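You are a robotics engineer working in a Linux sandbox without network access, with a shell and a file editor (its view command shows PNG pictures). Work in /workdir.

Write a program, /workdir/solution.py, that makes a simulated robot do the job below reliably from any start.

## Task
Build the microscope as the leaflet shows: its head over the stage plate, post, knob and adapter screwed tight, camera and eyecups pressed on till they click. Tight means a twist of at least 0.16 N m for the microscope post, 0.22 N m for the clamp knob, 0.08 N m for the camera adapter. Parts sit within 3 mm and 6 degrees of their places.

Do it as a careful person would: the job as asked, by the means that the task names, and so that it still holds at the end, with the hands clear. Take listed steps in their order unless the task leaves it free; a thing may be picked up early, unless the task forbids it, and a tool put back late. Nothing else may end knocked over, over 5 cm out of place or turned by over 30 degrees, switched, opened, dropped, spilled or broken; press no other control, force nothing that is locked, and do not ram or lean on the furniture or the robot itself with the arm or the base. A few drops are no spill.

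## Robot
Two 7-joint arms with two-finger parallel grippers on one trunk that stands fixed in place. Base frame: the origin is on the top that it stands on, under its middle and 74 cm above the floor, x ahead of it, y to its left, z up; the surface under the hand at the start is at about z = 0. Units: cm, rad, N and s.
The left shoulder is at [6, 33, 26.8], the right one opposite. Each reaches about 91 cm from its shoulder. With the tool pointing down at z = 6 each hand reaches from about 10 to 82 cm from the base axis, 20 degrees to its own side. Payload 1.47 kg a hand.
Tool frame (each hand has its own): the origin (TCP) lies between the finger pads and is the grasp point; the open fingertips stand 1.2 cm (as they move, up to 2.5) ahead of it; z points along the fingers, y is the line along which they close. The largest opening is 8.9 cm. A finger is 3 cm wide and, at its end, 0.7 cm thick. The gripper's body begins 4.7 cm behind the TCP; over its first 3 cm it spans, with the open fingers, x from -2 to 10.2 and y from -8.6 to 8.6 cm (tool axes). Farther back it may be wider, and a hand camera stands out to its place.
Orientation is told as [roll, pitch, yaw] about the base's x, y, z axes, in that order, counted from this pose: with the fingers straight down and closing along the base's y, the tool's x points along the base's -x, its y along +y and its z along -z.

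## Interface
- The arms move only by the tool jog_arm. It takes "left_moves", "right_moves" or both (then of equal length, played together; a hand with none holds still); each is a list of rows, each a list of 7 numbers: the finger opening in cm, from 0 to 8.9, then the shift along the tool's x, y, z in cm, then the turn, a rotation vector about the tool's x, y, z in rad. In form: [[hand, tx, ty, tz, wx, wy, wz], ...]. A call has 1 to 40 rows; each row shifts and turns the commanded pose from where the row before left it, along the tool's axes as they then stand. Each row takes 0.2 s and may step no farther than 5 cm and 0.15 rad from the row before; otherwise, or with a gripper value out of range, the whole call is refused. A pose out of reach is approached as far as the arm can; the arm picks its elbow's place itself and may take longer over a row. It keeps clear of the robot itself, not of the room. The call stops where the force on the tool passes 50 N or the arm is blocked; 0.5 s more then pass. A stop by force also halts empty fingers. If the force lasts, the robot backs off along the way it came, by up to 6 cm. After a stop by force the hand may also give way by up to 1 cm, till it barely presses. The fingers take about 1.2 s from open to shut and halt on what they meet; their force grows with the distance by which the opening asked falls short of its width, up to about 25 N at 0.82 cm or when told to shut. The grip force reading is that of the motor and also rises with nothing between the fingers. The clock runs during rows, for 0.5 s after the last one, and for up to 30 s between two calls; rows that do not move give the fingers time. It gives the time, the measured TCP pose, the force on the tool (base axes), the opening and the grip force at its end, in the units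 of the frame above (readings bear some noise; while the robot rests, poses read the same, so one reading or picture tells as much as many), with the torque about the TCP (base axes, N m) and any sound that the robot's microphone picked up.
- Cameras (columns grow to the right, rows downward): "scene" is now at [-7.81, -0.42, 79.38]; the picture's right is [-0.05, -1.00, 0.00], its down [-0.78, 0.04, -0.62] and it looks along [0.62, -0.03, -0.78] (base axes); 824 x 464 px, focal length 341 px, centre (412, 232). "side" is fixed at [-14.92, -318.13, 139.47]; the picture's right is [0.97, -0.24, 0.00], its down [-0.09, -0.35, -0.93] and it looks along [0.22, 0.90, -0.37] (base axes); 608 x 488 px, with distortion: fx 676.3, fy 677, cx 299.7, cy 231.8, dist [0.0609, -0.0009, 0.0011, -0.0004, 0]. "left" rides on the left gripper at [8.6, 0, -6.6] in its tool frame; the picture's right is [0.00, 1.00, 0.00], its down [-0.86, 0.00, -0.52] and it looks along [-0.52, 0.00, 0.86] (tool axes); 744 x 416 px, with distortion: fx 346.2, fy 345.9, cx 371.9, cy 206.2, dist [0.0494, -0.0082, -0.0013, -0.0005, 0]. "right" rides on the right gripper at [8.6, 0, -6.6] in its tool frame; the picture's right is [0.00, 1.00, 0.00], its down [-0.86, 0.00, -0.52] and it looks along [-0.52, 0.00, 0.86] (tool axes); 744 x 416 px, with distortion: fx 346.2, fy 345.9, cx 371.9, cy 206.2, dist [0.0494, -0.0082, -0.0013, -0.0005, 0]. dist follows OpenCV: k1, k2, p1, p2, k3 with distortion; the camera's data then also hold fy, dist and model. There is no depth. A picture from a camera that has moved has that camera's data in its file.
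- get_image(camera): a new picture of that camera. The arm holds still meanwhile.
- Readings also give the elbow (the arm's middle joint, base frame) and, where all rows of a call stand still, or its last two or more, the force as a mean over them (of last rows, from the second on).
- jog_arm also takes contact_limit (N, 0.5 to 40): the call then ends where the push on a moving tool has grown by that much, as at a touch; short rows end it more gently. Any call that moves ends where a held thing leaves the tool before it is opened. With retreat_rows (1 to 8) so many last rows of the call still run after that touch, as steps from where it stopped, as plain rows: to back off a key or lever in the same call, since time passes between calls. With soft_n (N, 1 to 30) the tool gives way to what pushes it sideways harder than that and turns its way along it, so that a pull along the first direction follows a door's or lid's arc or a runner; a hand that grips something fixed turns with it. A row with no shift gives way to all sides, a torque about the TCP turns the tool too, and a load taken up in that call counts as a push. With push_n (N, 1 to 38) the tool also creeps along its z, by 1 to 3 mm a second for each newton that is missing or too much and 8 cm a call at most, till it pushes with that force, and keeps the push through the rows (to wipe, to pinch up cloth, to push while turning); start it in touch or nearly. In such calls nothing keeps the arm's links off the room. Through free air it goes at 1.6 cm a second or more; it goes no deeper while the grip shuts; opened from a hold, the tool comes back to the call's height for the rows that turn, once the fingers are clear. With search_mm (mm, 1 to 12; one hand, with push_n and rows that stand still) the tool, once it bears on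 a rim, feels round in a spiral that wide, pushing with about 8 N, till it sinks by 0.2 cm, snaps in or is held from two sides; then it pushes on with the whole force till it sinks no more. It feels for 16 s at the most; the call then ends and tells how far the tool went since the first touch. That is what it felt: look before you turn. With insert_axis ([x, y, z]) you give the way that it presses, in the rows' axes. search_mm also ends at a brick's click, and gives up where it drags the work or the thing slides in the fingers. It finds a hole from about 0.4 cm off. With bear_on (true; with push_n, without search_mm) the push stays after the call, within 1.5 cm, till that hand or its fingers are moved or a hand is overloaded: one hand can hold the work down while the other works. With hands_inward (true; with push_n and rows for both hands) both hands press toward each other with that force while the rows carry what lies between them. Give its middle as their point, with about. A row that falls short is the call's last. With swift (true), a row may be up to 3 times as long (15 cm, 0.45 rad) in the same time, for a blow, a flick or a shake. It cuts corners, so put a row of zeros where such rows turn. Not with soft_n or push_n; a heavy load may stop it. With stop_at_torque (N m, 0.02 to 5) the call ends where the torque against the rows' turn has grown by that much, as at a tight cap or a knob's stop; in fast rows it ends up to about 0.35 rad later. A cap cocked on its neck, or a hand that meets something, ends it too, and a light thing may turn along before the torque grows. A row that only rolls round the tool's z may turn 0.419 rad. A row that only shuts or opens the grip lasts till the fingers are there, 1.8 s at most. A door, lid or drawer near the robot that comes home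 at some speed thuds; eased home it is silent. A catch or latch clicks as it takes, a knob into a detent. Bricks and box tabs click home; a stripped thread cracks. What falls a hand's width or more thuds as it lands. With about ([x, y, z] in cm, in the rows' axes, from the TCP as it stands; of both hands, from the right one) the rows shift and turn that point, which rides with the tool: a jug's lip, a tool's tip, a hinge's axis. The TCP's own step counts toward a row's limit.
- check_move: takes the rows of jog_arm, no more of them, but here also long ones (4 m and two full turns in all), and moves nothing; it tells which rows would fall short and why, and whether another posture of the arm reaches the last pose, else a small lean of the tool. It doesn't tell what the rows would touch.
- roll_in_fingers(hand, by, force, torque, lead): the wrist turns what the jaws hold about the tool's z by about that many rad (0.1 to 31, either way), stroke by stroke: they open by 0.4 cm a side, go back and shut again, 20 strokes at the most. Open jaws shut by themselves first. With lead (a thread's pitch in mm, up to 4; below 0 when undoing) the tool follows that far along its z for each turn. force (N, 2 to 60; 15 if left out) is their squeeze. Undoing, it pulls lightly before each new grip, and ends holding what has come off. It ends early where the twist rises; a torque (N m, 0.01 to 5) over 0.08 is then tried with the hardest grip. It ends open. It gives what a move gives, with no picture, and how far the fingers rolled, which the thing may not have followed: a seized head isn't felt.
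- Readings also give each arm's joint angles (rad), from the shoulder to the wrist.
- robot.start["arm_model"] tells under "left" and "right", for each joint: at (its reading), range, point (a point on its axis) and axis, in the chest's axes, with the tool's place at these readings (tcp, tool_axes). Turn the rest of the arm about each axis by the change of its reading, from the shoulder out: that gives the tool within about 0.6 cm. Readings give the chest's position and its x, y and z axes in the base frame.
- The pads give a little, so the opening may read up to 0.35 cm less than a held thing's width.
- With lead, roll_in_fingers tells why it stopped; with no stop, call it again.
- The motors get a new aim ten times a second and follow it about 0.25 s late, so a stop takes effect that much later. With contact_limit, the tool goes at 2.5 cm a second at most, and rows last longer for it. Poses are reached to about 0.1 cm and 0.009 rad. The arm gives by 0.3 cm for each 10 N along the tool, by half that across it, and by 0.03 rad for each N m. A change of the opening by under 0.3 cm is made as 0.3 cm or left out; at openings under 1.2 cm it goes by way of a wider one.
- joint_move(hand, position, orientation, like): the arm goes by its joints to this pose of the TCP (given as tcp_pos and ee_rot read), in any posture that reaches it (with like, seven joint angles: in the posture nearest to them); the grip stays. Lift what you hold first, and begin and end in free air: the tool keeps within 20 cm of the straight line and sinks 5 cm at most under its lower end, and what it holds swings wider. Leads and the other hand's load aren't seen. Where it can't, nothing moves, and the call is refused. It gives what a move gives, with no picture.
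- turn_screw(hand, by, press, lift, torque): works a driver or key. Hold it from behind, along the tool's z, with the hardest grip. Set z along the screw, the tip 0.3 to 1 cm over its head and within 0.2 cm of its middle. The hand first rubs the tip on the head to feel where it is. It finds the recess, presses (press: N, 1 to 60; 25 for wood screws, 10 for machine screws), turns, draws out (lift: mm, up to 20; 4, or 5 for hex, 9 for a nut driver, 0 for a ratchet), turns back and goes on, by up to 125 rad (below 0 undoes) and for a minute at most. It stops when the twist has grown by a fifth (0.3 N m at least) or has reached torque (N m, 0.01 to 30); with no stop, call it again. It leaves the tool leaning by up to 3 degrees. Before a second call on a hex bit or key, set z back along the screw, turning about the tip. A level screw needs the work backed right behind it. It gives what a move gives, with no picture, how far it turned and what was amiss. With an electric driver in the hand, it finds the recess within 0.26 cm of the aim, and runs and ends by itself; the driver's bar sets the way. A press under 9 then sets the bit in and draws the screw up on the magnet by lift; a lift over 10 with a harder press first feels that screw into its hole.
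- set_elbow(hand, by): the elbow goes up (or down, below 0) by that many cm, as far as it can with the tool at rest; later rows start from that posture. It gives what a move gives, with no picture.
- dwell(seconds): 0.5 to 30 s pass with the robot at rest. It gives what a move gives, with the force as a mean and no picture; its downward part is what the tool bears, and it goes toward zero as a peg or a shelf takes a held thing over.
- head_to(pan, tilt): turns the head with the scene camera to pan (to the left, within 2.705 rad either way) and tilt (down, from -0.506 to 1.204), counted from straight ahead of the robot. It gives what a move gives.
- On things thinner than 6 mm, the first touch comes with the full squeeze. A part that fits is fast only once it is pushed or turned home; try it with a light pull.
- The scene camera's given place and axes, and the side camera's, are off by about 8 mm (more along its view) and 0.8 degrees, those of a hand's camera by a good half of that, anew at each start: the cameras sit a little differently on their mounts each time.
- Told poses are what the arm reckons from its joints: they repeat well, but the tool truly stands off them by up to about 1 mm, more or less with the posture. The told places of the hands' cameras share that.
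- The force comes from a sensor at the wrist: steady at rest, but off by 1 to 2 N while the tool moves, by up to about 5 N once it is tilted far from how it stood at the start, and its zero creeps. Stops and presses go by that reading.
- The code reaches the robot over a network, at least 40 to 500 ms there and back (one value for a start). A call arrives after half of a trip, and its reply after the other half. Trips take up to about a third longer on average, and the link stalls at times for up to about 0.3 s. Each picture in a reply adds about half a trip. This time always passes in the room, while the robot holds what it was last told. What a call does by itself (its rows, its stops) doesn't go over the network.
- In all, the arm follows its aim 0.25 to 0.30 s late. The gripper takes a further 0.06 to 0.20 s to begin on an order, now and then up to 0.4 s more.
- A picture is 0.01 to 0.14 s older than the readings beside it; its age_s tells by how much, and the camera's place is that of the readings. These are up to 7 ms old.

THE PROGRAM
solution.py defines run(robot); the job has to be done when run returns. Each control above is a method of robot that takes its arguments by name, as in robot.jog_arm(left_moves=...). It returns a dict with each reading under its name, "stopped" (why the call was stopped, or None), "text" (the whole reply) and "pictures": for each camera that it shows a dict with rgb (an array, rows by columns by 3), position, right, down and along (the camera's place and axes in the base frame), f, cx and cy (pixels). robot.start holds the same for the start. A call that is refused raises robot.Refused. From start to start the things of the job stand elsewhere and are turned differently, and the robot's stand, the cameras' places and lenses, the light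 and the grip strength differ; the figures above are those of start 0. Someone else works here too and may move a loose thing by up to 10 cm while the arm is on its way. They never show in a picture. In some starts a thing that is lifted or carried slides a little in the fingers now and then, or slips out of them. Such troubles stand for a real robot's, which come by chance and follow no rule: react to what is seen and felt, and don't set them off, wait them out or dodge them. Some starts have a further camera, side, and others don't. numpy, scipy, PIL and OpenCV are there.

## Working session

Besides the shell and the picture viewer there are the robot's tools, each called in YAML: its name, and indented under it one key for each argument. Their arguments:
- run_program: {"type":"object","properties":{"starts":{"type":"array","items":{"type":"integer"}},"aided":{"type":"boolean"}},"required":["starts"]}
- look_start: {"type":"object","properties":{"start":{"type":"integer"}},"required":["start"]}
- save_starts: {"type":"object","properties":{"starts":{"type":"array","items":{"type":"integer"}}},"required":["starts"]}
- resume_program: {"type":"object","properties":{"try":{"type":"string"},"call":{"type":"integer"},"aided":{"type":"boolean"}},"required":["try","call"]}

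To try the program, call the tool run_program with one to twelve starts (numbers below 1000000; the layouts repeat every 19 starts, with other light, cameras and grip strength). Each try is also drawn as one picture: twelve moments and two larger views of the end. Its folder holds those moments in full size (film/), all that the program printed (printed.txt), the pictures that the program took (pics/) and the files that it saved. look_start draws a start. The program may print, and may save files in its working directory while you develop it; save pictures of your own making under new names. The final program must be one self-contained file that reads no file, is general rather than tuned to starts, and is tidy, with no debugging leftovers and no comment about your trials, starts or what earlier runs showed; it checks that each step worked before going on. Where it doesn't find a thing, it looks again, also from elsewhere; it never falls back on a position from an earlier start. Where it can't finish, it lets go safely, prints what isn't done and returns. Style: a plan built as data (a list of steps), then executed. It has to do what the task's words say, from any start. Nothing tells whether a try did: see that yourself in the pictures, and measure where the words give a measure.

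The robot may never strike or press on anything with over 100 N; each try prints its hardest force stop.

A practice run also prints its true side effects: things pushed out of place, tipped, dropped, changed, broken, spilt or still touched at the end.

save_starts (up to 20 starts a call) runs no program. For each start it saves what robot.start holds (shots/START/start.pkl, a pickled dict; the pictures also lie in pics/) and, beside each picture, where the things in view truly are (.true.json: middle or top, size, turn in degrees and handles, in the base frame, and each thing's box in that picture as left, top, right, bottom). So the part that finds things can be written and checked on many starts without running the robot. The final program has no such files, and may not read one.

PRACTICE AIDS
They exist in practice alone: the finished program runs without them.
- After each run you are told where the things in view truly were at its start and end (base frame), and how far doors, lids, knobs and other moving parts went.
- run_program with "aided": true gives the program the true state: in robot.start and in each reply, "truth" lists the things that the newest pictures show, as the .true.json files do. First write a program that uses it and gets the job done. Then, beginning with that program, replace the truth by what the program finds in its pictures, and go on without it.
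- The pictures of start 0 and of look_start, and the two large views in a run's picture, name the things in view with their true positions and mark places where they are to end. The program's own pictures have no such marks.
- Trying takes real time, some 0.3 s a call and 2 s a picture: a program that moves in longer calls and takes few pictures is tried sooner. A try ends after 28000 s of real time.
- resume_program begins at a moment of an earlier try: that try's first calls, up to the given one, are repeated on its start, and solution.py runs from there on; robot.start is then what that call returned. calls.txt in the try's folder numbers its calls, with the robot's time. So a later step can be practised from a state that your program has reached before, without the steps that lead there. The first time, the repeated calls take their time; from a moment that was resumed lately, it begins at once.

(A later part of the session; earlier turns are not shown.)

```bash
cd /workdir && cat src/g_grips.py src/h_plan.py
```

```text
# ---------------------------------------------------------------- grips

SPREADS = (1.4, 0.8)
APPROACH = 7.0
LIFT = 5.0
REGRIP_COST, SPARE_COST = 2.5, 6.0
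SLACK = 0.4  # a part may be let go this far over the ground, where the fingers come down first
GIVE = {'eyecup': 1.0}  # rubber is squeezed by only so much; crushed flat, it jumps away as it springs back
LAMP_BEAM = unit((0.63, 0, -0.77))


@dataclass(frozen=True, eq=False)
class Grip:
    """The tool's pose in a part's frame, the part's width there, and how little the grip is liked.

    `roll` is the turn about the part's own axis that the closing fingers will take out.
    """
    T: np.ndarray
    width: float
    cost: float
    roll: float = 0.0

    @property
    def closed(self):
        return Grip(turned(-Z * self.roll) @ self.T, self.width, self.cost)

    @property
    def axial(self):
        return self.T[2, 2] < -0.999


def pinch(width, lean, corner, x, z, cost=0.0, frame=np.eye(4)):
    """The two grips, camera ahead and behind, whose fingers lean from the z axis of a frame in the part by `lean`.

    They close along the frame's y. The point of the fingertips' edge that is `corner` off its middle (above 0: the
    upper side) lies at x and z.
    """
    T = frame @ pose((x, 0, z), spin(Y * lean) @ TOOL_DOWN) @ pose((-corner, 0, -fingertip(width)))
    return [Grip(T @ turned(Z * flip), width, cost) for flip in (0, PI)]


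def round_grips(width, tip, low, leans, liked=0.0):
    """Grips on a round part from straight above, tips at height `tip`, and leaning, their low corner at `low`."""
    return [pinch(width, 0, 0, 0, tip, liked)[0],
            *(grip for lean in leans
              for grip in pinch(width, lean, -1.5, max(0.25, 1.4 - 1.7 * lean), low, 0.3 + lean))]


def lamp_grips():
    """From above on the head and slanted on the foot, for the socket; the others free a lamp from a tight place."""
    grips = pinch(1.8, 0, 0, 1.9, 5.2, 1.0)
    for side in (turned(Z * PI / 2), turned(-Z * PI / 2)):
        for lean, z in ((0.5, 2.5), (0.65, 2.8), (0.8, 3.1), (0.95, 3.3)):
            grips += pinch(1.17, lean, 1.5, -0.42, z, 1.5 * abs(lean - 0.8), side)
        for x, shallow in ((-0.42, 1.0), (-0.15, 2.0), (0.18, 4.0)):
            for lean, corner, z, cost in ((1.0, 1.5, 1.6, 1), (1.3, 1.5, 3.3, 0), (1.3, 1.5, 1.8, 1),
                                          (PI / 2, 0, 2.1, 0), (PI / 2, 0, 3.3, 0.5), (PI / 2, 0, 0.3, 1),
                                          (1.85, -1.5, 0.6, 0), (1.85, -1.5, 1.9, 0.5),
                                          (2.2, -1.5, 0.9, 0.5), (2.2, -1.5, 2.2, 1)):
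                grips += pinch(1.17, lean, corner, x, z, shallow + cost, side)
        for lean, corner, z in ((1.2, 1.5, 7.0), (PI / 2, 0, 6.0), (1.95, -1.5, 5.0)):
            grips += pinch(3.35, lean, corner, -0.45, z, 4.0, pose(X * 1.42) @ side)
    for up in (Y, -Y):
        head = pose((1.61, 0, 6.66), np.c_[np.cross(LAMP_BEAM, up), LAMP_BEAM, up])
        for outward in (0, 0.7):
            for z, cost in ((-0.55, 3.0), (-0.3, 5.0)):
                grips += pinch(2.58, 0, 0, outward * up[1], z, cost, head)
    return grips


def focus_arm_grips():
    """Across the focus knobs, from the collar to the block's front, across the block's top, and across the collar."""
    grips = pinch(3.8, 0, 0, 3.25, 5.05, 3.0)
    for lean in (0, -0.3, 0.3, -0.6, 0.6):
        sin, cos, cost = math.sin(lean), math.cos(lean), 2 * abs(lean)
        grips += pinch(7.26, lean, 0, 3.25 - 1.5 * sin, 3.3 - 1.5 * cos, cost)
        grips += pinch(6.82, lean, 0, -1.3 * sin, 4.3 - 1.3 * cos, 1.0 + cost, pose(X * 1.45, spin(Z * PI / 2)))
    return grips + pinch(3.94, 0, 0, -0.3, 3.0, 3.0) + pinch(3.94, -0.5, 0, 0.1, 3.3, 3.0)


GRIPS = {
    'stage plate': [pinch(5.8, 0, 0, 0, 0.38)[0], *pinch(5.8, 0.2, -1.5, 1.2, 0.12, 2.0)],
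    'lamp': lamp_grips(),
    'post': [pinch(2.49, 0, 0, 0, 13.6)[0],
             *(grip for lean in (0.75, 0.9, 1.05, 1.2) for deep, cost in ((1.4, 0), (1.05, 1.0))
               for grip in pinch(2.49, lean, 1.5, -deep, 10.5, cost + abs(lean - 0.9)))],
    'sleeve': [pinch(3.34, 0, 0, 0, 8.0, 1.0)[0],
               *(grip for lean in (0.65, 0.8, 1.0, 1.2)
                 for grip in pinch(3.34, lean, 0, -1.3 * math.sin(lean), 8.6 - 1.3 * math.cos(lean), lean))],
    'focus arm': focus_arm_grips(),
    'knob': round_grips(3.56, 0.4, 0.15, (0.25, 0.5, 0.8)),
    'head': [grip for lean in (0, -0.25, -0.5) for grip in pinch(5.8, lean, 0, -0.6, 5.4, 2 * abs(lean))],
    'adapter': round_grips(3.4, 0.6, 0.3, (0.25, 0.5, 0.8)),
    'camera': round_grips(3.94, 0.7, 0.4, (0.25, 0.5, 0.8)),
    'eyepiece': round_grips(3.08, 2.1, 2.0, (0.5, 0.65, 0.8, 0.95, 1.1), 1.0),
    'eyecup': [pinch(3.44, 0, 0, 0, 0.2, 1.0)[0],
               *(grip for lean in (0.5, 0.65, 0.8, 0.95, 1.1) for grip in pinch(3.44, lean, -1.5, 0, 0.15, 0.3 + lean))],
}


# Where else the fingers can close on a part: its width, a point between the pads, the way they close, and the roll.
SITES = {
    'stage plate': [(5.8, 0.4 * Z, Y, 0)],
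    'lamp': [*((1.17 * (math.cos(roll) + abs(math.sin(roll))), z * Z, spin(Z * roll) @ way, roll)
               for z in (0.8, 2.6) for way in (X, Y) for roll in (-0.56, -0.28, 0, 0.28, 0.56)),
             *((1.76, (1.95, 0, 6.25), spin(LAMP_BEAM * k * PI / 6) @ Y, 0) for k in range(6))],
    'post': [(2.49, z * Z, Y, 0) for z in (5.0, 8.4, 12.0)],
    'sleeve': [(3.34, z * Z, Y, 0) for z in (3.0, 5.5, 8.0)],
    'focus arm': [(7.26, (3.25, 0, 3.3), Y, 0), (6.85, (1.45, 0, 4.0), X, 0), (6.0, (2.8, 0, 3.0), Z, 0),
                  (3.94, (0, 0, 3.0), Y, 0), (6.78, (8.42, 0, 0.9), Y, 0)],
    'knob': [(3.56, 0.9 * Z, Y, 0)],
    'head': [*((5.8, (x, 0, z), Y, 0) for x in (-1.8, 0.3) for z in (5.3, 7.5)),
             (5.02, 2 * Z, X, 0), (5.02, 2 * Z, Y, 0),
             *((3.6, apply(BRIDGE, y * Y), BRIDGE[:3, 0], 0) for y in (-3.2, 3.2))],
    'adapter': [(3.4, 1.45 * Z, Y, 0)],
    'camera': [(3.94, 1.85 * Z, Y, 0)],
    'eyepiece': [(3.08, 3.0 * Z, Y, 0)],
    'eyecup': [(3.44, 0.74 * Z, Y, 0)],
}


def alike(kind, T):
    """The poses in which a part looks the same as at T."""
    return np.array([T @ turned(Z * yaw) for yaw in (np.arange(24) * PI / 12 if kind in ROUND else [0.0])])


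def backed(tools, distance):
    return tools @ pose((0, 0, -distance))


@cache
def spare_grips(kind):
    """Grips from all sides, for a part that lies awkwardly."""
    found = []
    for width, at, closing, roll in SITES[kind]:
        grips = []
        for lean, flip, x in product(np.arange(16) * PI / 8, (0, PI), (-1, 0, 1)):
            site = pose(at, swing(Y, closing) @ spin(Y * lean) @ spin(Z * flip))
            cost = SPARE_COST + abs(x) + 3 * abs(roll)
            grips += [Grip(site @ pose((x, 0, depth - fingertip(width))), width, cost + shallow, roll)
                      for depth, shallow in ((0.3, 3.0), (0.8, 1.0), (1.5, 0.0))]
        tools, balls = np.array([grip.T for grip in grips]), gripper_balls(width)
        room = np.min([clearance(MODELS[kind], carried(balls, backed(tools, distance)), balls[:, 3], 0.0)
                       for distance in (0, 1.5, 3)], 0)
        found += [grip for grip, free in zip(grips, room > -0.08) if free]
    return found


@dataclass
class Access:
    """For each of several tool poses: its cost, the opening to come and go with, and the postures short of it."""
    cost: np.ndarray
    opening: np.ndarray
    open_joints: np.ndarray
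    shut_joints: np.ndarray


def access(bench, hands, tools, width, lead, but):
    """How each hand gets at tool poses: with open fingers along the tool, and with a part along the vector `lead`."""
    def least_room(poses, opening):
        return bench.gripper_room(np.concatenate(poses), opening, but).reshape(len(poses), -1).min(0)

    openings = np.minimum(width + np.array(SPREADS), WIDE_OPEN)
    index = np.flatnonzero(tools[:, 2, 2] < 0.1)
    index = index[least_room([tools[index]], width) > -0.06] if len(index) else index
    opening = np.zeros(len(tools))
    results = [Access(np.full(len(tools), np.inf), opening, *np.zeros((2, len(tools), 7))) for _ in hands]
    if len(index):
        near = tools[index]
        opened = np.array([least_room([backed(near, d) for d in (0, 1, 2.2, 4, APPROACH)], o) for o in openings])
        stops = np.linspace(0 * lead, lead, 3 + int(np.linalg.norm(lead) / 2.5))
        shut = least_room([shifted(near, stop) for stop in stops], width)
        ends = np.minimum(least_room([backed(near, APPROACH)], openings[0]), least_room([shifted(near, lead)], width))
        squeeze = np.where(opened > 0.03, 1.5 * ramp(opened, 0.8, 0.03) + np.array([[0], [0.7]]), np.inf)
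        tight = squeeze.min(0) + 2 * ramp(shut, 0.1, -0.06) + ramp(ends, 2, 0.7)
        opening[index] = openings[squeeze.argmin(0)]
        free = np.isfinite(tight) & (shut > -0.06) & (ends > 0.7)
        index, tight = index[free], tight[free]
    for hand, result in zip(hands, results) if len(index) else ():
        joints, cost = bench.postures(hand, tools[index])
        result.open_joints[index], open_cost = bench.postures(hand, backed(tools[index], APPROACH), joints)
        result.shut_joints[index], shut_cost = bench.postures(hand, shifted(tools[index], lead), joints)
        result.cost[index] = tight + np.max([cost, open_cost, shut_cost], 0)
    return results


def grip_costs(bench, kind, poses, lead, grips, but):
    """The cost of holding a part at each of the poses, as an array over grips, hands and poses."""
    variants = np.concatenate([alike(kind, T) for T in poses])
    costs, widths = np.zeros((len(grips), 2, len(poses))), np.array([grip.width for grip in grips])
    for width in np.unique(widths):
        same = np.flatnonzero(widths == width)
        results = access(bench, bench.hands, np.concatenate([variants @ grips[i].T for i in same]), width, lead, but)
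        for h, result in enumerate(results):
            costs[same, h] = result.cost.reshape(len(same), len(poses), -1).min(-1)
    return costs + np.array([grip.cost / 2 for grip in grips])[:, None, None]


def free_poses(bench, thing, rest, spot_count=12):
    """Poses on level ground, with room around them, at which a part can be put down; and how cramped each is."""
    kind, mat, base = thing.kind, bench.one('mat'), bench.one('base')
    solids = bench.solids([thing, mat, base]) + base.solids()[1:]
    spots = apply(mat.T, [(x, y, 0) for x in np.arange(-16.5, 13, 1.5) for y in np.arange(-45, 46, 1.5)])[:, :2]
    around = spots[:, None] + 2.9 * np.array([(1, 1), (1, -1), (-1, 1), (-1, -1)])
    spots = np.c_[spots, bench.ground(spots)][np.ptp(bench.ground(around), axis=1) == 0]
    room = clearance(solids, (spots + 0.3 * Z)[:, None], np.zeros(1), 9.0)
    worth, poses = np.where(room > 3, room - 0.08 * np.linalg.norm(spots[:, :2] - (50, 0), axis=1), -np.inf), []
    while spot_count and np.isfinite(worth).any():
        spot, spot_count = spots[worth.argmax()], spot_count - 1
        worth[np.linalg.norm(spots - spot, axis=1) < 6] = -np.inf
        poses += [pose(spot) @ turned(Z * yaw) @ rest
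                  for yaw in ([0.0] if kind in ROUND and abs(rest[2, 2]) > 0.99 else np.arange(12) * PI / 6)]
    poses, balls = np.reshape(poses, (-1, 4, 4)), model_balls(kind)
    footprints = carried(balls, poses)[..., :2]
    heights = np.concatenate([bench.ground(footprints + 0.9 * np.array(d)) for d in ((1, 1), (-1, -1))], 1)
    room = clearance(solids, carried(balls, poses), balls[:, 3], 5.0)
    fits = (np.ptp(heights, axis=1) == 0) & (room > 0.9)
    return poses[fits], 2 * ramp(room[fits], 5, 0.9)


@dataclass
class Leg:
    """A leg of a part's way: the hand and grip that take it, and the pose that it is brought to, in a seat or free."""
    cost: float
    thing: Thing
    hand: Hand = None
    grip: Grip = None
    T: np.ndarray = None
    in_seat: bool = False


def way_out(thing):
    """The straight way on which a part is lifted from where it is."""
    return thing.T[:3, 2] * (thing.sunk + 1.5) if thing.sunk else LIFT * Z


def taking_costs(bench, thing, but=(), spare=False):
    """The cost of taking a part from where it is, as an array over its usual or its spare grips, and hands."""
    grips = spare_grips(thing.kind) if spare else GRIPS[thing.kind]
    failures = np.array([[thing.failed.count((hand, grip)) for hand in bench.hands] for grip in grips])
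    return grip_costs(bench, thing.kind, [thing.T], way_out(thing), grips, [thing, *but])[..., 0] + failures ** 2


def best_leg(bench, thing, costs, poses, seat_count):
    """The leg of least cost, from an array over the usual grips, hands and poses; the first poses are in the seat."""
    grip, hand, index = np.unravel_index(costs.argmin(), costs.shape)
    return Leg(costs.min(), thing, bench.hands[hand], GRIPS[thing.kind][grip], poses[index], index < seat_count)


def fit_for(kind, rest, grips, taking):
    """The indices of the few grips with which each hand can best both take a part and put it down at a rest."""
    tools = alike(kind, rest) @ np.array([grip.closed.T for grip in grips])[:, None]

    def stays_clear(index):
        balls = gripper_balls(grips[index].width + SPREADS[-1])
        return (carried(balls, tools[index])[..., 2] - balls[:, 3]).min(1).max() > 0

    return sorted({index for costs in taking.T + 12 * ramp(tools[..., 2, 2].min(1), -0.7, 0)
                   for index in islice(filter(stays_clear, np.argsort(costs)[:np.isfinite(costs).sum()]), 4)})


def legs_aside(bench, thing, grips, taking):
    """Legs that put a part down at a free place, lying as usefully as the grips allow; the best first."""
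    for rest in useful_rests(thing):
        rest = shifted(rest, SLACK * Z)
        used = fit_for(thing.kind, rest, grips, taking)
        poses, cramped = free_poses(bench, thing, rest) if used else ((), ())
        if len(poses):
            there = grip_costs(bench, thing.kind, poses, LIFT * Z, [grips[i].closed for i in used], [thing])
            costs = taking[used, :, None] + there + cramped + REGRIP_COST
            for i, hand, index in zip(*np.unravel_index(np.argsort(costs, None)[:8], costs.shape)):
                if np.isfinite(costs[i, hand, index]):
                    yield Leg(costs[i, hand, index], thing, bench.hands[hand], grips[used[i]], poses[index])


def leg_aside(bench, thing, spare=False):
    grips = spare_grips(thing.kind) if spare else GRIPS[thing.kind]
    return next(legs_aside(bench, thing, grips, taking_costs(bench, thing, spare=spare)), Leg(np.inf, thing))


def leg_to_a_stop(bench, thing, leaving, seat_stops):
    """The first leg of the best way to the seat on which a part is put down for new grips.

    `leaving` holds the cost of each usual grip and hand at the seat.
    """
    grips, taking, rest = GRIPS[thing.kind], taking_costs(bench, thing), useful_rests(thing)[0]
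    poses, cramped = free_poses(bench, thing, rest)
    poses, cramped = [*seat_stops, *poses], np.r_[np.ones(len(seat_stops)), cramped] + REGRIP_COST
    if not np.isfinite(taking).any() or not poses:
        return Leg(np.inf, thing)
    liked = [i for i, grip in enumerate(grips) if grip.cost <= 1 and grip.T[2, 2] < -0.5]
    used = sorted({*fit_for(thing.kind, rest, grips, taking), *liked})
    there = np.full((*taking.shape, len(poses)), np.inf)
    there[used] = grip_costs(bench, thing.kind, poses, LIFT * Z, [grips[i] for i in used], [thing])
    exits = leaving
    for _ in range(3):
        onward = there + cramped + (there + exits[..., None]).min((0, 1))
        exits = np.minimum(leaving, onward.min(-1))
    return best_leg(bench, thing, taking[..., None] + onward, poses, len(seat_stops))


def leg_to_hold(bench, things, axial):
    """The best hand and grip for holding one of the things where it is."""
    legs = []
    for thing in things:
        costs = taking_costs(bench, thing)
        costs[[axial and not grip.axial for grip in GRIPS[thing.kind]]] = np.inf
        legs.append(best_leg(bench, thing, costs[..., None], [thing.T], 1))
    return min(legs, key=lambda leg: leg.cost)


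def leg_to_make_room(bench, things, spare=False):
    """The best leg that moves a loose part out of the fingers' way to the things; its cost is net of the gain."""
    hindered = min(20.0, *(taking_costs(bench, thing, spare=spare).min() for thing in things))
    legs = [Leg(np.inf, things[0])]
    for thing in things if hindered > 5 else ():
        for other in bench.loose():
            if other is not thing and np.linalg.norm(other.middle() - thing.middle()) < 17:
                gain = hindered - taking_costs(bench, thing, [other], spare).min()
                if gain > 3:
                    legs.append(leg_aside(bench, other))
                    legs[-1].cost -= gain + REGRIP_COST
    return min(legs, key=lambda leg: leg.cost)


def next_leg(bench, things, goal, lead, axial):
    """The next leg in bringing one of the things to a seat; with `axial`, the last grip must lie along its axis.

    The more awkward the plain ways are, the more kinds of way are weighed.
    """
    def best():
        return min(legs, key=lambda leg: leg.cost)

    kind = things[0].kind
    leaving = grip_costs(bench, kind, [goal], lead, GRIPS[kind], things)[..., 0]
    leaving[[axial and not grip.axial for grip in GRIPS[kind]]] = np.inf
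    legs = [best_leg(bench, thing, (taking_costs(bench, thing) + leaving)[..., None], [goal], 1) for thing in things]
    if best().cost > 7:
        clearing = leg_to_make_room(bench, things)
        if clearing.cost < 0:
            return clearing
        seat_stops = [goal @ turned(Z * k * PI / 2) for k in (1, 2, 3) if kind == 'lamp']
        legs += [leg_to_a_stop(bench, thing, leaving, seat_stops) for thing in things]
    if best().cost > 18 and np.isfinite(leaving).any():
        legs += [leg_aside(bench, thing, spare=True) for thing in things]
        for leg in legs[-len(things):]:
            leg.cost += leaving.min() + 2 * REGRIP_COST
    return best() if best().cost < np.inf else leg_to_make_room(bench, things, spare=True)
# ---------------------------------------------------------------- the plan


@dataclass(frozen=True, eq=False)
class Step:
    """A part goes to the pose `seat` in the frame of its host, the last `depth` cm of the way along its own axis.

    It is set in, screwed tight or pressed till it clicks; a thread or a catch first stops it `catch` cm short.
    """
    name: str
    kind: str
    host: str
    seat: np.ndarray
    depth: float
    join: str = 'set'
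    catch: float = 0.0
    pitch: float = 0.0
    torque: float = 0.0

    @property
    def lead(self):
        """How far over its seat the part is brought, so that it stays clear even if it has slid in the fingers."""
        return self.depth + 4.0


@dataclass(frozen=True, eq=False)
class Swing:
    """A built part is swung about its upright axis until its point `mark` is over the base's middle line.

    It is led by one of the `handles`; the screw of the step `clamp` is slackened meanwhile.
    """
    name: str
    part: str
    mark: tuple
    handles: tuple
    clamp: Step = None


SIDES = (('left', 1), ('right', -1))
CLAMP = Step('clamp knob', 'knob', 'post', pose((0, 0, 17.0)), 1.05, 'screw', 0.75, 0.125, 0.22)
PLAN = [
    Step('stage plate', 'stage plate', 'base', pose((STAGE_X, 0, BASE_TOP)), 0.3),
    *(Step(f'{side} lamp', 'lamp', 'base', pose((STAGE_X, s * SOCKET_Y, BASE_TOP), spin(-s * Z * PI / 2)), 1.4)
      for side, s in SIDES),
    Step('post', 'post', 'base', pose((STUD_X, 0, BASE_TOP)), 1.15, 'screw', 0.45, 0.15, 0.16),
    Step('sleeve', 'sleeve', 'post', pose(), 18.05),
    Step('focus arm', 'focus arm', 'post', pose((0, 0, 11.0)), 7.05),
    CLAMP,
    Swing('focus arm over the stage', 'focus arm', (8.42, 0, 0), ('focus arm',), CLAMP),
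    Step('head', 'head', 'focus arm', pose((8.42, 0, -2.2)), 4.0),
    Step('camera adapter', 'adapter', 'head', pose((0, 0, 8.8)), 0.8, 'screw', 0.25, 0.125, 0.08),
    Step('camera', 'camera', 'camera adapter', pose((0, 0, 3.0)), 0.78, 'click', 0.2),
    *(Step(f'{side} eyepiece', 'eyepiece', 'head', BRIDGE @ pose((0, s * TUBE_Y, TUBE_END - 1.8)), 1.8)
      for side, s in SIDES),
    Swing('head straight', 'head', (9.2, 0, 13.2), ('left eyepiece', 'right eyepiece')),
    *(Step(f'{side} eyecup', 'eyecup', f'{side} eyepiece', pose((0, 0, 4.37)), 0.63, 'click', 0.22)
      for side, _ in SIDES),
    Swing('head straight at the end', 'head', (9.2, 0, 13.2), ('left eyecup', 'right eyecup')),
]
```

```bash
cd /workdir && cat src/i_lookout.py src/b_parts.py
```

```text
# ---------------------------------------------------------------- looking

SEEKING_ORDER = ('head', 'focus arm', 'sleeve', 'post', 'camera', 'knob', 'stage plate', 'eyepiece', 'eyepiece',
                 'adapter', 'lamp', 'lamp', 'eyecup', 'eyecup')
# How far a built part, with all on it, may have moved since it was seen: along and about its own axes.
PLAY = {'base': (0.3, 0.3, 0.08, 0.005, 0.005, 0.03), 'focus arm': (0.06, 0.06, 0.04, 0.012, 0.012, 0.04),
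        'head': (0.08, 0.08, 0.04, 0.012, 0.012, 0.08)}
# How a held part may have moved between the fingers, in the tool's axes.
SMALL_SLIDES = [np.eye(4), *(pose(s * 0.7 * axis) for s in (-1, 1) for axis in (X, Z)),
                *(turned(s * 0.15 * Y) for s in (-1, 1))]
LARGE_SLIDES = [*(pose((0.7 * x, 0, 0.7 * z)) for x in range(-3, 4) for z in range(5)),
                *(turned(s * angle * Y) for s in (-1, 1) for angle in (0.3, 0.45, 0.6, 0.8))]
# Each station of a sweep: x and y of its target on the mat, and the camera's distance, heading and dip.
FIRST_SWEEP = ((0, 24, 38, PI / 2, 1.3), (-12, 24, 36, PI, 1.2), (0, 26, 38, -PI / 2, 1.3), (10, 22, 34, 0, 1.15))
SECOND_SWEEP = ((-18, 8, 34, PI, 1.3), (-12, 32, 28, 2.4, 1.2), (8, 36, 28, 0.8, 1.2), (12, 10, 28, 0, 1.3))


class Lookout:
    """Takes the hand cameras to where they see well, and keeps the bench's poses up to date."""

    def __init__(self, bench):
        self.bench = bench

    def look_along(self, hand, target, distance, heading, dip):
        """A view from about the given direction, or None."""
        changes = [(turn, -rise) for turn in (0, 0.3, -0.3, 0.6, -0.6) for rise in (0, 0.1, 0.2)]
        tools = [vantage(target, distance, heading + turn, dip + sink) for turn, sink in changes]
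        index = self.bench.go_to_any(hand, tools, np.abs(changes) @ (6, 10))
        return None if index is None else hand.look()

    def look_at(self, hand, thing, earlier=(), distance=18.0):
        """A view of a thing from a free side, unlike the sides that the `earlier` eyes see it from."""
        middle, others = thing.middle(), self.bench.solids([thing])
        points = apply(thing.T, hull_points(thing.kind)[::9])
        distance += 0.5 * np.linalg.norm(np.ptp(points, axis=0))
        tools = [vantage(middle, distance + farther, heading, dip) for farther in (0, 7)
                 for heading in np.arange(12) * PI / 6 for dip in (0.6, 0.8, 1.0, 1.25)]
        costs = []
        for tool in tools:
            eye = (tool @ CAMERA_MOUNT)[:3, 3]
            hidden = first_hit(others, eye, unit(points - eye))[0] < np.linalg.norm(points - eye, axis=1) - 0.5
            alike_view = sum(ramp(angle_between(eye - middle, other - middle), 0.9, 0.2) for other in earlier)
            costs.append(8 * hidden.mean() + 4 * alike_view + 0.2 * np.linalg.norm(eye - middle))
        if self.bench.go_to_any(hand, tools, np.array(costs)) is None:
            raise NoWay(f'the {hand.side} hand finds no view of the {thing.kind}')
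        return hand.look()

    def look_twice(self, hand, thing):
        first = self.look_at(hand, thing)
        return [first, self.look_at(hand, thing, [first.eye])]

    def look_around(self, hand, target, distance):
        """Views of a place from above, from three sides; a far place is viewed from as near as the arm gets."""
        self.bench.give_way_to(hand)
        out = (target - hand.arm.points[1]) * (1, 1, 0)
        target = target - unit(out) * max(np.linalg.norm(out) - 60, 0)
        views = [self.look_along(hand, target, distance, heading * hand.outward, 1.3)
                 for heading in (-PI / 2, PI, PI / 2)]
        return [view for view in views if view]

    def sweep(self, hand, stations=FIRST_SWEEP):
        """Views of the hand's half of the bench."""
        side, mat = hand.outward, self.bench.one('mat').T
        views = [self.look_along(hand, apply(mat, (x, side * y + 2, 0)), distance, side * heading, dip)
                 for x, y, distance, heading, dip in stations]
        return [view for view in views if view]

    def sweep_all(self, first, stations):
        views = []
        for hand in (first, self.bench.other(first)):
            self.bench.give_way_to(hand)
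            views += self.sweep(hand, stations)
        return views

    def assume_base(self, base, berth=6.0):
        """Lays the bench out around the base; the parts, and the easel give or take `berth`, are not yet seen."""
        bench = self.bench
        base = pose((*base[:2, 3], MAT_TOP), spin(Z * yaw_of(base)))
        mat = shifted(base, -Z * MAT_TOP)
        bench.set_room(pose(mat[:3, 3]))
        bench.built['base'] = Thing('base', base, True)
        bench.things = [Thing('mat', mat), bench.built['base']]
        bench.unseen = [block('white', (-27, 24), (-42, 48), (0, 13), T=pose(mat[:3, 3])),
                        *(s.moved(pose((x, y, 0))) for x in (17.5, mat[0, 3] - 25) for y in (-berth, berth)
                          for s in MODELS['leaflet'])]

    def seek_base_from_above(self, picture):
        scene = View(picture)
        scene.set_white(white_of([scene]))
        self.assume_base(pose(seek_base([scene], (25, -45), (80, 45), 0.5)[1][:3, 3]))

    def park_both(self):
        """Takes the hands up and aside; for an arm that stands within the easel's berth, the berth is narrowed."""
        bench, base = self.bench, self.bench.one('base').T
        for hand in bench.hands:
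            for berth in (6, 4, 2, 0):
                self.assume_base(base, berth)
                with suppress(NoWay):
                    bench.park(hand)
                    break
        self.assume_base(base)

    def calibrate_on_base(self, hand):
        """Views of the base on which the hand's camera has been calibrated, and the base's pose in them."""
        bench = self.bench
        for distance in (28, 34, 25):
            base = bench.one('base').T
            views = self.look_around(hand, apply(base, 1.3 * Z), distance)
            base, strength = calibrate(hand, views, base) if len(views) > 1 else (base, 0.0)
            note('calibrated', hand.side, len(views), base[:2, 3], yaw_of(base), strength)
            if strength > 0.4:
                return views, base
            hand.mount = np.eye(4)
            bench.park(hand)
            self.seek_base_from_above(hand.call('get_image', camera='scene')['pictures']['scene'])
        raise Trouble('the base is not to be seen')

    def find_things(self, views):
        """The things that the views show, and whether all of them are seen well enough."""
        bench, mat = self.bench, self.bench.one('mat').T
        chart = Chart(views, mat[:2, 3] + (-30, -42), mat[:2, 3] + (25, 50), 0.25, bench.ground)
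        found = [find_leaflet(views, mat)]
        known = [bench.one('base'), Thing('fixtures', mat), Thing('leaflet', found[0][1])]
        for kind in SEEKING_ORDER:
            found.append(find_part(bench, chart, kind, known))
            known.append(Thing(kind, found[-1][1]))
            note('found', kind, known[-1].T[:3, 3], found[-1][0])
        return known[1:], min(strength for strength, _ in found) >= SEEN

    def survey(self, picture):
        """Finds the base, calibrates both hand cameras on it, and finds the leaflet and the parts."""
        bench, views, bases = self.bench, [], []
        self.seek_base_from_above(picture)
        self.park_both()
        for hand in bench.hands:
            base_views, base = self.calibrate_on_base(hand)
            bases.append(base)
            hand.bias = (bases[0] - base)[:3, 3]
            self.assume_base(bases[0])
            views += base_views + self.sweep(hand)
        things, sure = self.find_things(views)
        if not sure:
            things, _ = self.find_things(views + self.sweep_all(hand, SECOND_SWEEP))
        bench.things, bench.unseen = bench.things + things, []

    def refit(self, thing, views):
        """Corrects a part's pose by close views; returns how well it is seen."""
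        others = self.bench.solids([thing])
        if thing.sunk:
            play = (0.08, 0.005, 0.005) if thing.built else (0.5, 0.1, 0.1)
            freedom = freedom_on_ground(thing.kind, thing.T, 0.3, *play)
            T, strength = fit(views, MODELS[thing.kind], thing.T, freedom, others, (8, 4, 2))
        else:
            T, strength = max((fit_loose(views, thing.kind, start, others, shift=0.4)
                               for start in leanings(self.bench, thing.kind, thing.T)), key=lambda f: f[1])
        note('refit', thing.kind, (T - thing.T)[:3, 3], 'up', T[2, :3], strength)
        if strength >= SEEN:
            thing.T = T
        return strength

    def is_gone(self, thing, view):
        """Whether a view that should show a part shows that it is no longer in its place."""
        others = self.bench.solids([thing])
        if hidden_share(view, thing, others) > 0.6:
            return False
        shifts = thing.T[:3, :3].T @ swing(Z, thing.middle() - view.eye) * (0.3, 0.3, 0.03)
        T, strength = fit([view], MODELS[thing.kind], thing.T, np.vstack([shifts, np.zeros((3, 3))]), others)
        note('there', thing.kind, (T - thing.T)[:3, 3], strength)
        return strength < 0.15 or gap(T, thing.T)[0] > 0.45

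    def seek_near(self, thing, views, reach, middle=None):
        """How well a part is seen at its likeliest place within `reach` of where it was, and its pose there."""
        bench, middle = self.bench, thing.middle()[:2] if middle is None else middle
        known = [other for other in bench.things if other is not thing and other.kind != 'mat'] + thing.mirages
        chart = Chart(views, middle - reach, middle + reach, 0.25, bench.ground, bench.solids([thing]))
        strength, T = find_part(bench, chart, thing.kind, known, thing.upset)
        note('seek', thing.kind, None if T is None else T[:3, 2:].T, strength)
        return strength, T

    def find_again(self, thing, hand):
        """Looks for a part that has moved or fallen: first around where it was, then twice over the whole bench."""
        bench, target, was = self.bench, np.r_[thing.middle()[:2], 1.0], thing.T
        bench.unseen = [block('white', (-14, 14), (-14, 14), (0, 12), T=pose(target))]
        bench.unseen += thing.solids() if thing.sunk else []
        thing.T = pose(target * (1, 1, 0)) @ all_rests(thing.kind)[0]
        try:
            views = self.look_around(hand, target, 34)
            strength, T = self.seek_near(thing, views, 17) if views else (0.0, None)
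            for stations, enough in ((FIRST_SWEEP, WELL_SEEN + 0.1), (SECOND_SWEEP, WELL_SEEN)):
                if strength < enough:
                    views += self.sweep_all(hand, stations)
                    strength, T = self.seek_near(thing, views, 48, bench.one('mat').T[:2, 3])
        finally:
            bench.unseen, thing.T = [], was if thing.sunk else thing.T
        if strength < SEEN:
            thing.missed = []
            raise Lost(f'the {thing.kind} is not to be found')
        thing.T, thing.sunk = T, 0.0

    def examine(self, hand, thing):
        """Finds a loose part's exact pose from two close views, and returns them."""
        if any(gap(thing.T, mirage.T)[0] < 2.5 for mirage in thing.mirages):
            self.find_again(thing, hand)
        for _ in range(2):
            self.bench.give_way_to(hand)
            views = self.look_twice(hand, thing)
            strength = self.refit(thing, views)
            if strength < (PLAINLY_SEEN if thing.upset else WELL_SEEN) and not thing.sunk:
                other_strength, T = self.seek_near(thing, views, 13)
                if other_strength > max(strength + 0.05, SEEN):
                    thing.T = T
                    strength = self.refit(thing, views)
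            if strength >= SEEN:
                thing.T = right_end_up(thing, views, self.bench.solids([thing]))
                return views
            self.find_again(thing, hand)
        raise Trouble(f'the {thing.kind} is not seen clearly')

    def refit_microscope(self, views, place):
        """Corrects the poses of all that is built, as they show around a place; returns how well they are seen."""
        bench = self.bench
        names = [name for name in PLAY if name in bench.built]
        groups, play = [bench.riders(name) for name in names], np.array([PLAY[name] for name in names])
        groups = [[thing for thing in group if thing not in upper] for group, upper in zip(groups, [*groups[1:], []])]
        frames = [pose(place), *(group[0].T for group in groups[1:])]
        bodies = [([s.moved(inverse(frame)) for thing in group for s in thing.solids()], bench.solids(group))
                  for frame, group in zip(frames, groups)]

        def poses(values):
            chain, move = [], np.eye(4)
            for frame, change in zip(frames, values.reshape(-1, 6) * play):
                chain.append(move @ nudged(frame, change))
                move = chain[-1] @ inverse(frame)
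            return chain

        values, strength = fit_linked(views, bodies, poses, play.size, (14, 8, 4, 2))
        note('microscope', values.reshape(-1, 6) * play * (1, 1, 1, 57.3, 57.3, 57.3), strength)
        if strength >= SEEN:
            found = poses(values)
            level = pose(found[0][:3, 3], spin(Z * yaw_of(found[0]))) @ inverse(found[0])
            for group, frame, T in zip(groups, frames, found):
                for thing in group:
                    thing.T = level @ T @ inverse(frame) @ thing.T
        return strength

    def review(self, hand, thing):
        """Views of a part on the microscope, by which all that is built has been placed anew, even if it was moved."""
        bench, base = self.bench, self.bench.built['base'].T
        views = self.look_twice(hand, thing)
        if self.refit_microscope(views, thing.middle()) < WELL_SEEN:
            views += self.look_around(hand, base[:3, 3], 42)
            found = seek_base(views, base[:2, 3] - 25, base[:2, 3] + 25, 0.3)[1]
            for rider in bench.riders('base'):
                rider.T = found @ inverse(base) @ rider.T
            self.refit_microscope(views, found[:3, 3])
        return views

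    def sight_seat(self, step, view, held):
        """The pose of a seat as a close view shows it: by the built solids around its mouth, then by its host."""
        bench, seat = self.bench, self.bench.seat_of(step)
        T = mouth = pose(apply(seat, step.depth * Z))
        for things, slack in ((list(bench.built.values()), 0.3), ([bench.built[step.host]], 0.1)):
            solids = [s.moved(inverse(mouth)) for thing in things for s in thing.solids()
                      if s.distance(mouth[:3, 3]) < 10]
            others, freedom = [*bench.solids(things), *held.solids()], np.diag([slack, slack, 0.08, 0, 0, 0])[:, :3]
            found, strength = fit([view], solids, T, freedom, others, (8, 4, 2) if slack > 0.1 else (3, 2))
            if strength < WELL_SEEN and slack > 0.1:
                found, strength = max((fit([view], solids, shifted(T, 0.5 * np.array(by)), freedom, others, (8, 4, 2))
                                       for by in (0 * X, X, -X, Y, -Y)), key=lambda f: f[1])
            note('sight', (found - mouth)[:3, 3], strength)
            T = found if strength >= SEEN else T
        return T @ inverse(mouth) @ seat

    def refit_load(self, hand, view):
        """Corrects how the held part sits in the fingers, where it may have slid or tipped; False if it isn't seen.

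        One view tells distance poorly, so a small change along the line of sight is not believed.
        """
        thing, grip = hand.load, hand.grip
        if thing.kind in GIVE and hand.width < hand.load_width - 0.3:  # squashed out of shape
            return True
        at, axes = grip[:3, 3], grip[:3, :3].T
        shifts = [np.r_[axis * size, 0, 0, 0] for axis, size in zip(axes, (0.3, 0.05, 0.3))]
        turns = [np.r_[np.cross(at, axis), axis] * size for axis, size in zip(axes, (0.01, 0.06, 0.01))]
        was, freedom = view.tool @ inverse(grip), np.transpose(shifts + turns)
        T, strength = fit([view], MODELS[thing.kind], was, freedom, (), (4, 3, 2))
        for slides in (SMALL_SLIDES, LARGE_SLIDES):
            fits = [fit([view], MODELS[thing.kind], view.tool @ slide @ inverse(grip), freedom, (), (12, 6, 3, 2))
                    for slide in slides]
            note('load fits', strength, np.sort([f[1] for f in fits])[::-1][:5])
            better = [f for f in fits if f[1] > max(strength + 0.1, 0.27)]
            T, strength = max([(T, strength), *better], key=lambda f: f[1])
            if strength >= WELL_SEEN:
                break
        moved, sight = apply(T, at) - apply(was, at), unit(apply(was, at) - view.eye)
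        T = shifted(T, -sight * (moved @ sight) * ramp(np.linalg.norm(moved), 0.45, 0.25))
        note('load', thing.kind, (inverse(view.tool) @ T @ grip)[:3, 3], spin_vector((inverse(view.tool) @ T @ grip)[:3, :3]), 'sight', moved @ sight, strength)
        if strength >= SEEN:
            hand.grip = inverse(T) @ view.tool
        return strength >= SEEN or thing.kind in GIVE

    def seat_error(self, step, thing, views):
        """Fits a part at its seat; returns how well it is seen there, and its shift and turn from the seat."""
        bench = self.bench
        seat, others = bench.seat_of(step), bench.solids([thing])
        freedom = freedom_on_ground(thing.kind, seat, 0.3, 0.3, 0.05, 0.1)
        T, strength = fit(views, MODELS[thing.kind], seat, freedom, others)
        error = inverse(seat) @ T
        note('seated', step.name, error[:3, 3], spin_vector(error[:3, :3]) * 57.3, strength)
        return strength, error[:3, 3], spin_vector(error[:3, :3])

# ---------------------------------------------------------------- the kit

MAT_TOP, MAT_HALF = 0.7, np.array([14.5, 32.0])
GRAZE = 0.12  # the mat counts as this much thinner, so that fingertips may come down on it
BASE_TOP, STUD_X, STAGE_X, SOCKET_Y = 1.6, -7.8, 0.6, 6.4
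BRIDGE = pose((3.37, 0, 7.36), spin(Y * PI / 4))
TUBE_Y, TUBE_END = 3.1, 4.87
HOLDERS = ((10.6, -21.5), (10.6, -26.8))
EASEL_FACE = pose((9.2, 0, 0), spin(-Y * 0.47))


def socket(x, y, z):
    return [block('black', (x - a, x + a), (y - b, y + b), (z, z + 1.4)) for a, b in ((0.75, 1.02), (1.02, 0.75))]


# Each model stands on its own z = 0, the way up that it has in the finished microscope.
MODELS = {
    'mat': [block('green', (-14.5, 14.5), (-32, 32), (0, MAT_TOP - GRAZE), 1.0)],
    'fixtures': [*(s for x, y in HOLDERS for s in socket(x, y, MAT_TOP)),
                 *(block('black', (x - 0.45, x + 0.45), (11.3, 15.0), (MAT_TOP, 1.15)) for x in (-6.0, 6.1)),
                 *(block('black', (x - 0.45, x + 0.45), (y, y + 0.5), (MAT_TOP, 1.9))
                   for x in (-6.0, 6.1) for y in (11.3, 14.5))],
    'leaflet': [block('white', (-0.2, 0), (-21, 21), (0, 29.7), T=EASEL_FACE)],
    'base': [block('white', (-11, 11), (-8.5, 8.5), (0, BASE_TOP), 2.25),
             rod('metal', (STUD_X, 0, BASE_TOP), (STUD_X, 0, BASE_TOP + 1.15), 0.45),
             rod('white', (STAGE_X, 0, BASE_TOP), (STAGE_X, 0, BASE_TOP + 0.3), 3.45, 3.05),
             *socket(STAGE_X, SOCKET_Y, BASE_TOP), *socket(STAGE_X, -SOCKET_Y, BASE_TOP)],
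    'stage plate': [rod('black', 0, 0.8, 2.9)],
    'lamp': [block('black', (-0.585, 0.585), (-0.585, 0.585), (0, 3.4)),
             *bend('metal', (0, 3.4, 0.31), (0, 5.9, 0.31), (0.24, 6.6, 0.31), (0.62, 7.15, 0.31), (1.28, 7.09, 0.31)),
             *bend('blue', (1.18, 7.2, 0.51), (1.49, 6.81, 0.88), (2.42, 5.67, 0.88))],
    'post': [rod('metal', 0, 16.65, 1.245), rod('metal', 16.65, 18.05, 0.35), rod('black', -0.01, 0, 0.5)],
    'sleeve': [rod('black', 0, 11.0, 1.67, 1.33)],
    'focus arm': [rod('white', 0, 6.0, 1.97, 1.34), block('white', (1.6, 4.88), (-1.9, 1.9), (0, 6.0)),
                  *(rod('black', (3.25, s * 2.2, 3.3), (3.25, s * 3.63, 3.3), 1.6) for s in (-1, 1)),
                  rod('white', (8.42, 0, 0), (8.42, 0, 1.8), 3.39, 2.68)],
    'knob': [rod('red', 0, 1.82, 1.78)],
    'head': [rod('black', 0, 4.0, 2.51), block('white', (-3.4, 3.4), (-2.9, 2.9), (4.0, 8.8), 0.5),
             rod('metal', 8.8, 9.6, 1.08), rod('black', 9.6, 9.61, 0.78),
             block('white', (-1.8, 1.8), (-4.8, 4.8), (-1.5, 1.5), 0.8, T=BRIDGE),
             *(rod('black', *apply(BRIDGE, [(0, y, 1.5), (0, y, TUBE_END)]), 1.52, 1.18) for y in (-TUBE_Y, TUBE_Y))],
    'adapter': [rod('metal', 0, 2.9, 1.7), rod('metal', 2.9, 3.78, 0.92), rod('black', 3.78, 3.79, 0.69)],
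    'camera': [rod('blue', 0, 3.68, 1.97), rod('black', 3.68, 3.8, 1.49)],
    'eyepiece': [rod('metal', 0, 1.8, 1.1), rod('black', 1.8, 3.35, 1.54), rod('white', 3.35, 3.7, 1.54),
                 rod('black', 3.7, 4.37, 1.54), rod('black', 4.37, 4.99, 1.24), rod('blue', 4.99, 5.0, 1.0)],
    'eyecup': [rod('slate', 0, 1.48, 1.72, 1.33)],
}
ROUND = {'stage plate', 'post', 'sleeve', 'knob', 'adapter', 'camera', 'eyepiece', 'eyecup'}
ENDS_ALIKE = {'stage plate', 'sleeve', 'eyecup'}


@cache
def hull_points(kind):
    """The corners of a model's solids."""
    return np.vstack([apply(s.T, rim) for s in MODELS[kind] for rim in s.rims()])


@dataclass(eq=False)
class Thing:
    """A thing on the bench with its pose, as last seen.

    `sunk` is how far it must be drawn along its axis to be free, `rolled` how far it has been screwed on;
    `failed` lists the hands and grips that failed on it, `missed` the poses at which the fingers closed on nothing,
    and `dropped` tells whether it has ever left the fingers.
    """
    kind: str
    T: np.ndarray
    built: bool = False
    sunk: float = 0.0
    rolled: float = 0.0
    failed: list = field(default_factory=list)
    missed: list = field(default_factory=list)
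    dropped: bool = False

    @property
    def upset(self):
        """Whether it may lie in any way, and no longer as it was laid out."""
        return self.dropped or len(self.failed) > 1

    @property
    def doubted(self):
        """Whether a picture that fails to show it is reason to break off; after some failures, touch decides."""
        return not self.built and len(self.failed) < 3

    @property
    def mirages(self):
        """Where it seemed to lie after a fall, though the fingers closed on nothing there more than once."""
        return [Thing(self.kind, T) for T in self.missed
                if self.dropped and sum(gap(T, other)[0] < 2.5 for other in self.missed) > 1]

    def solids(self):
        return [s.moved(self.T) for s in MODELS[self.kind]]

    def middle(self):
        points = hull_points(self.kind)
        return apply(self.T, (points.min(0) + points.max(0)) / 2)
```

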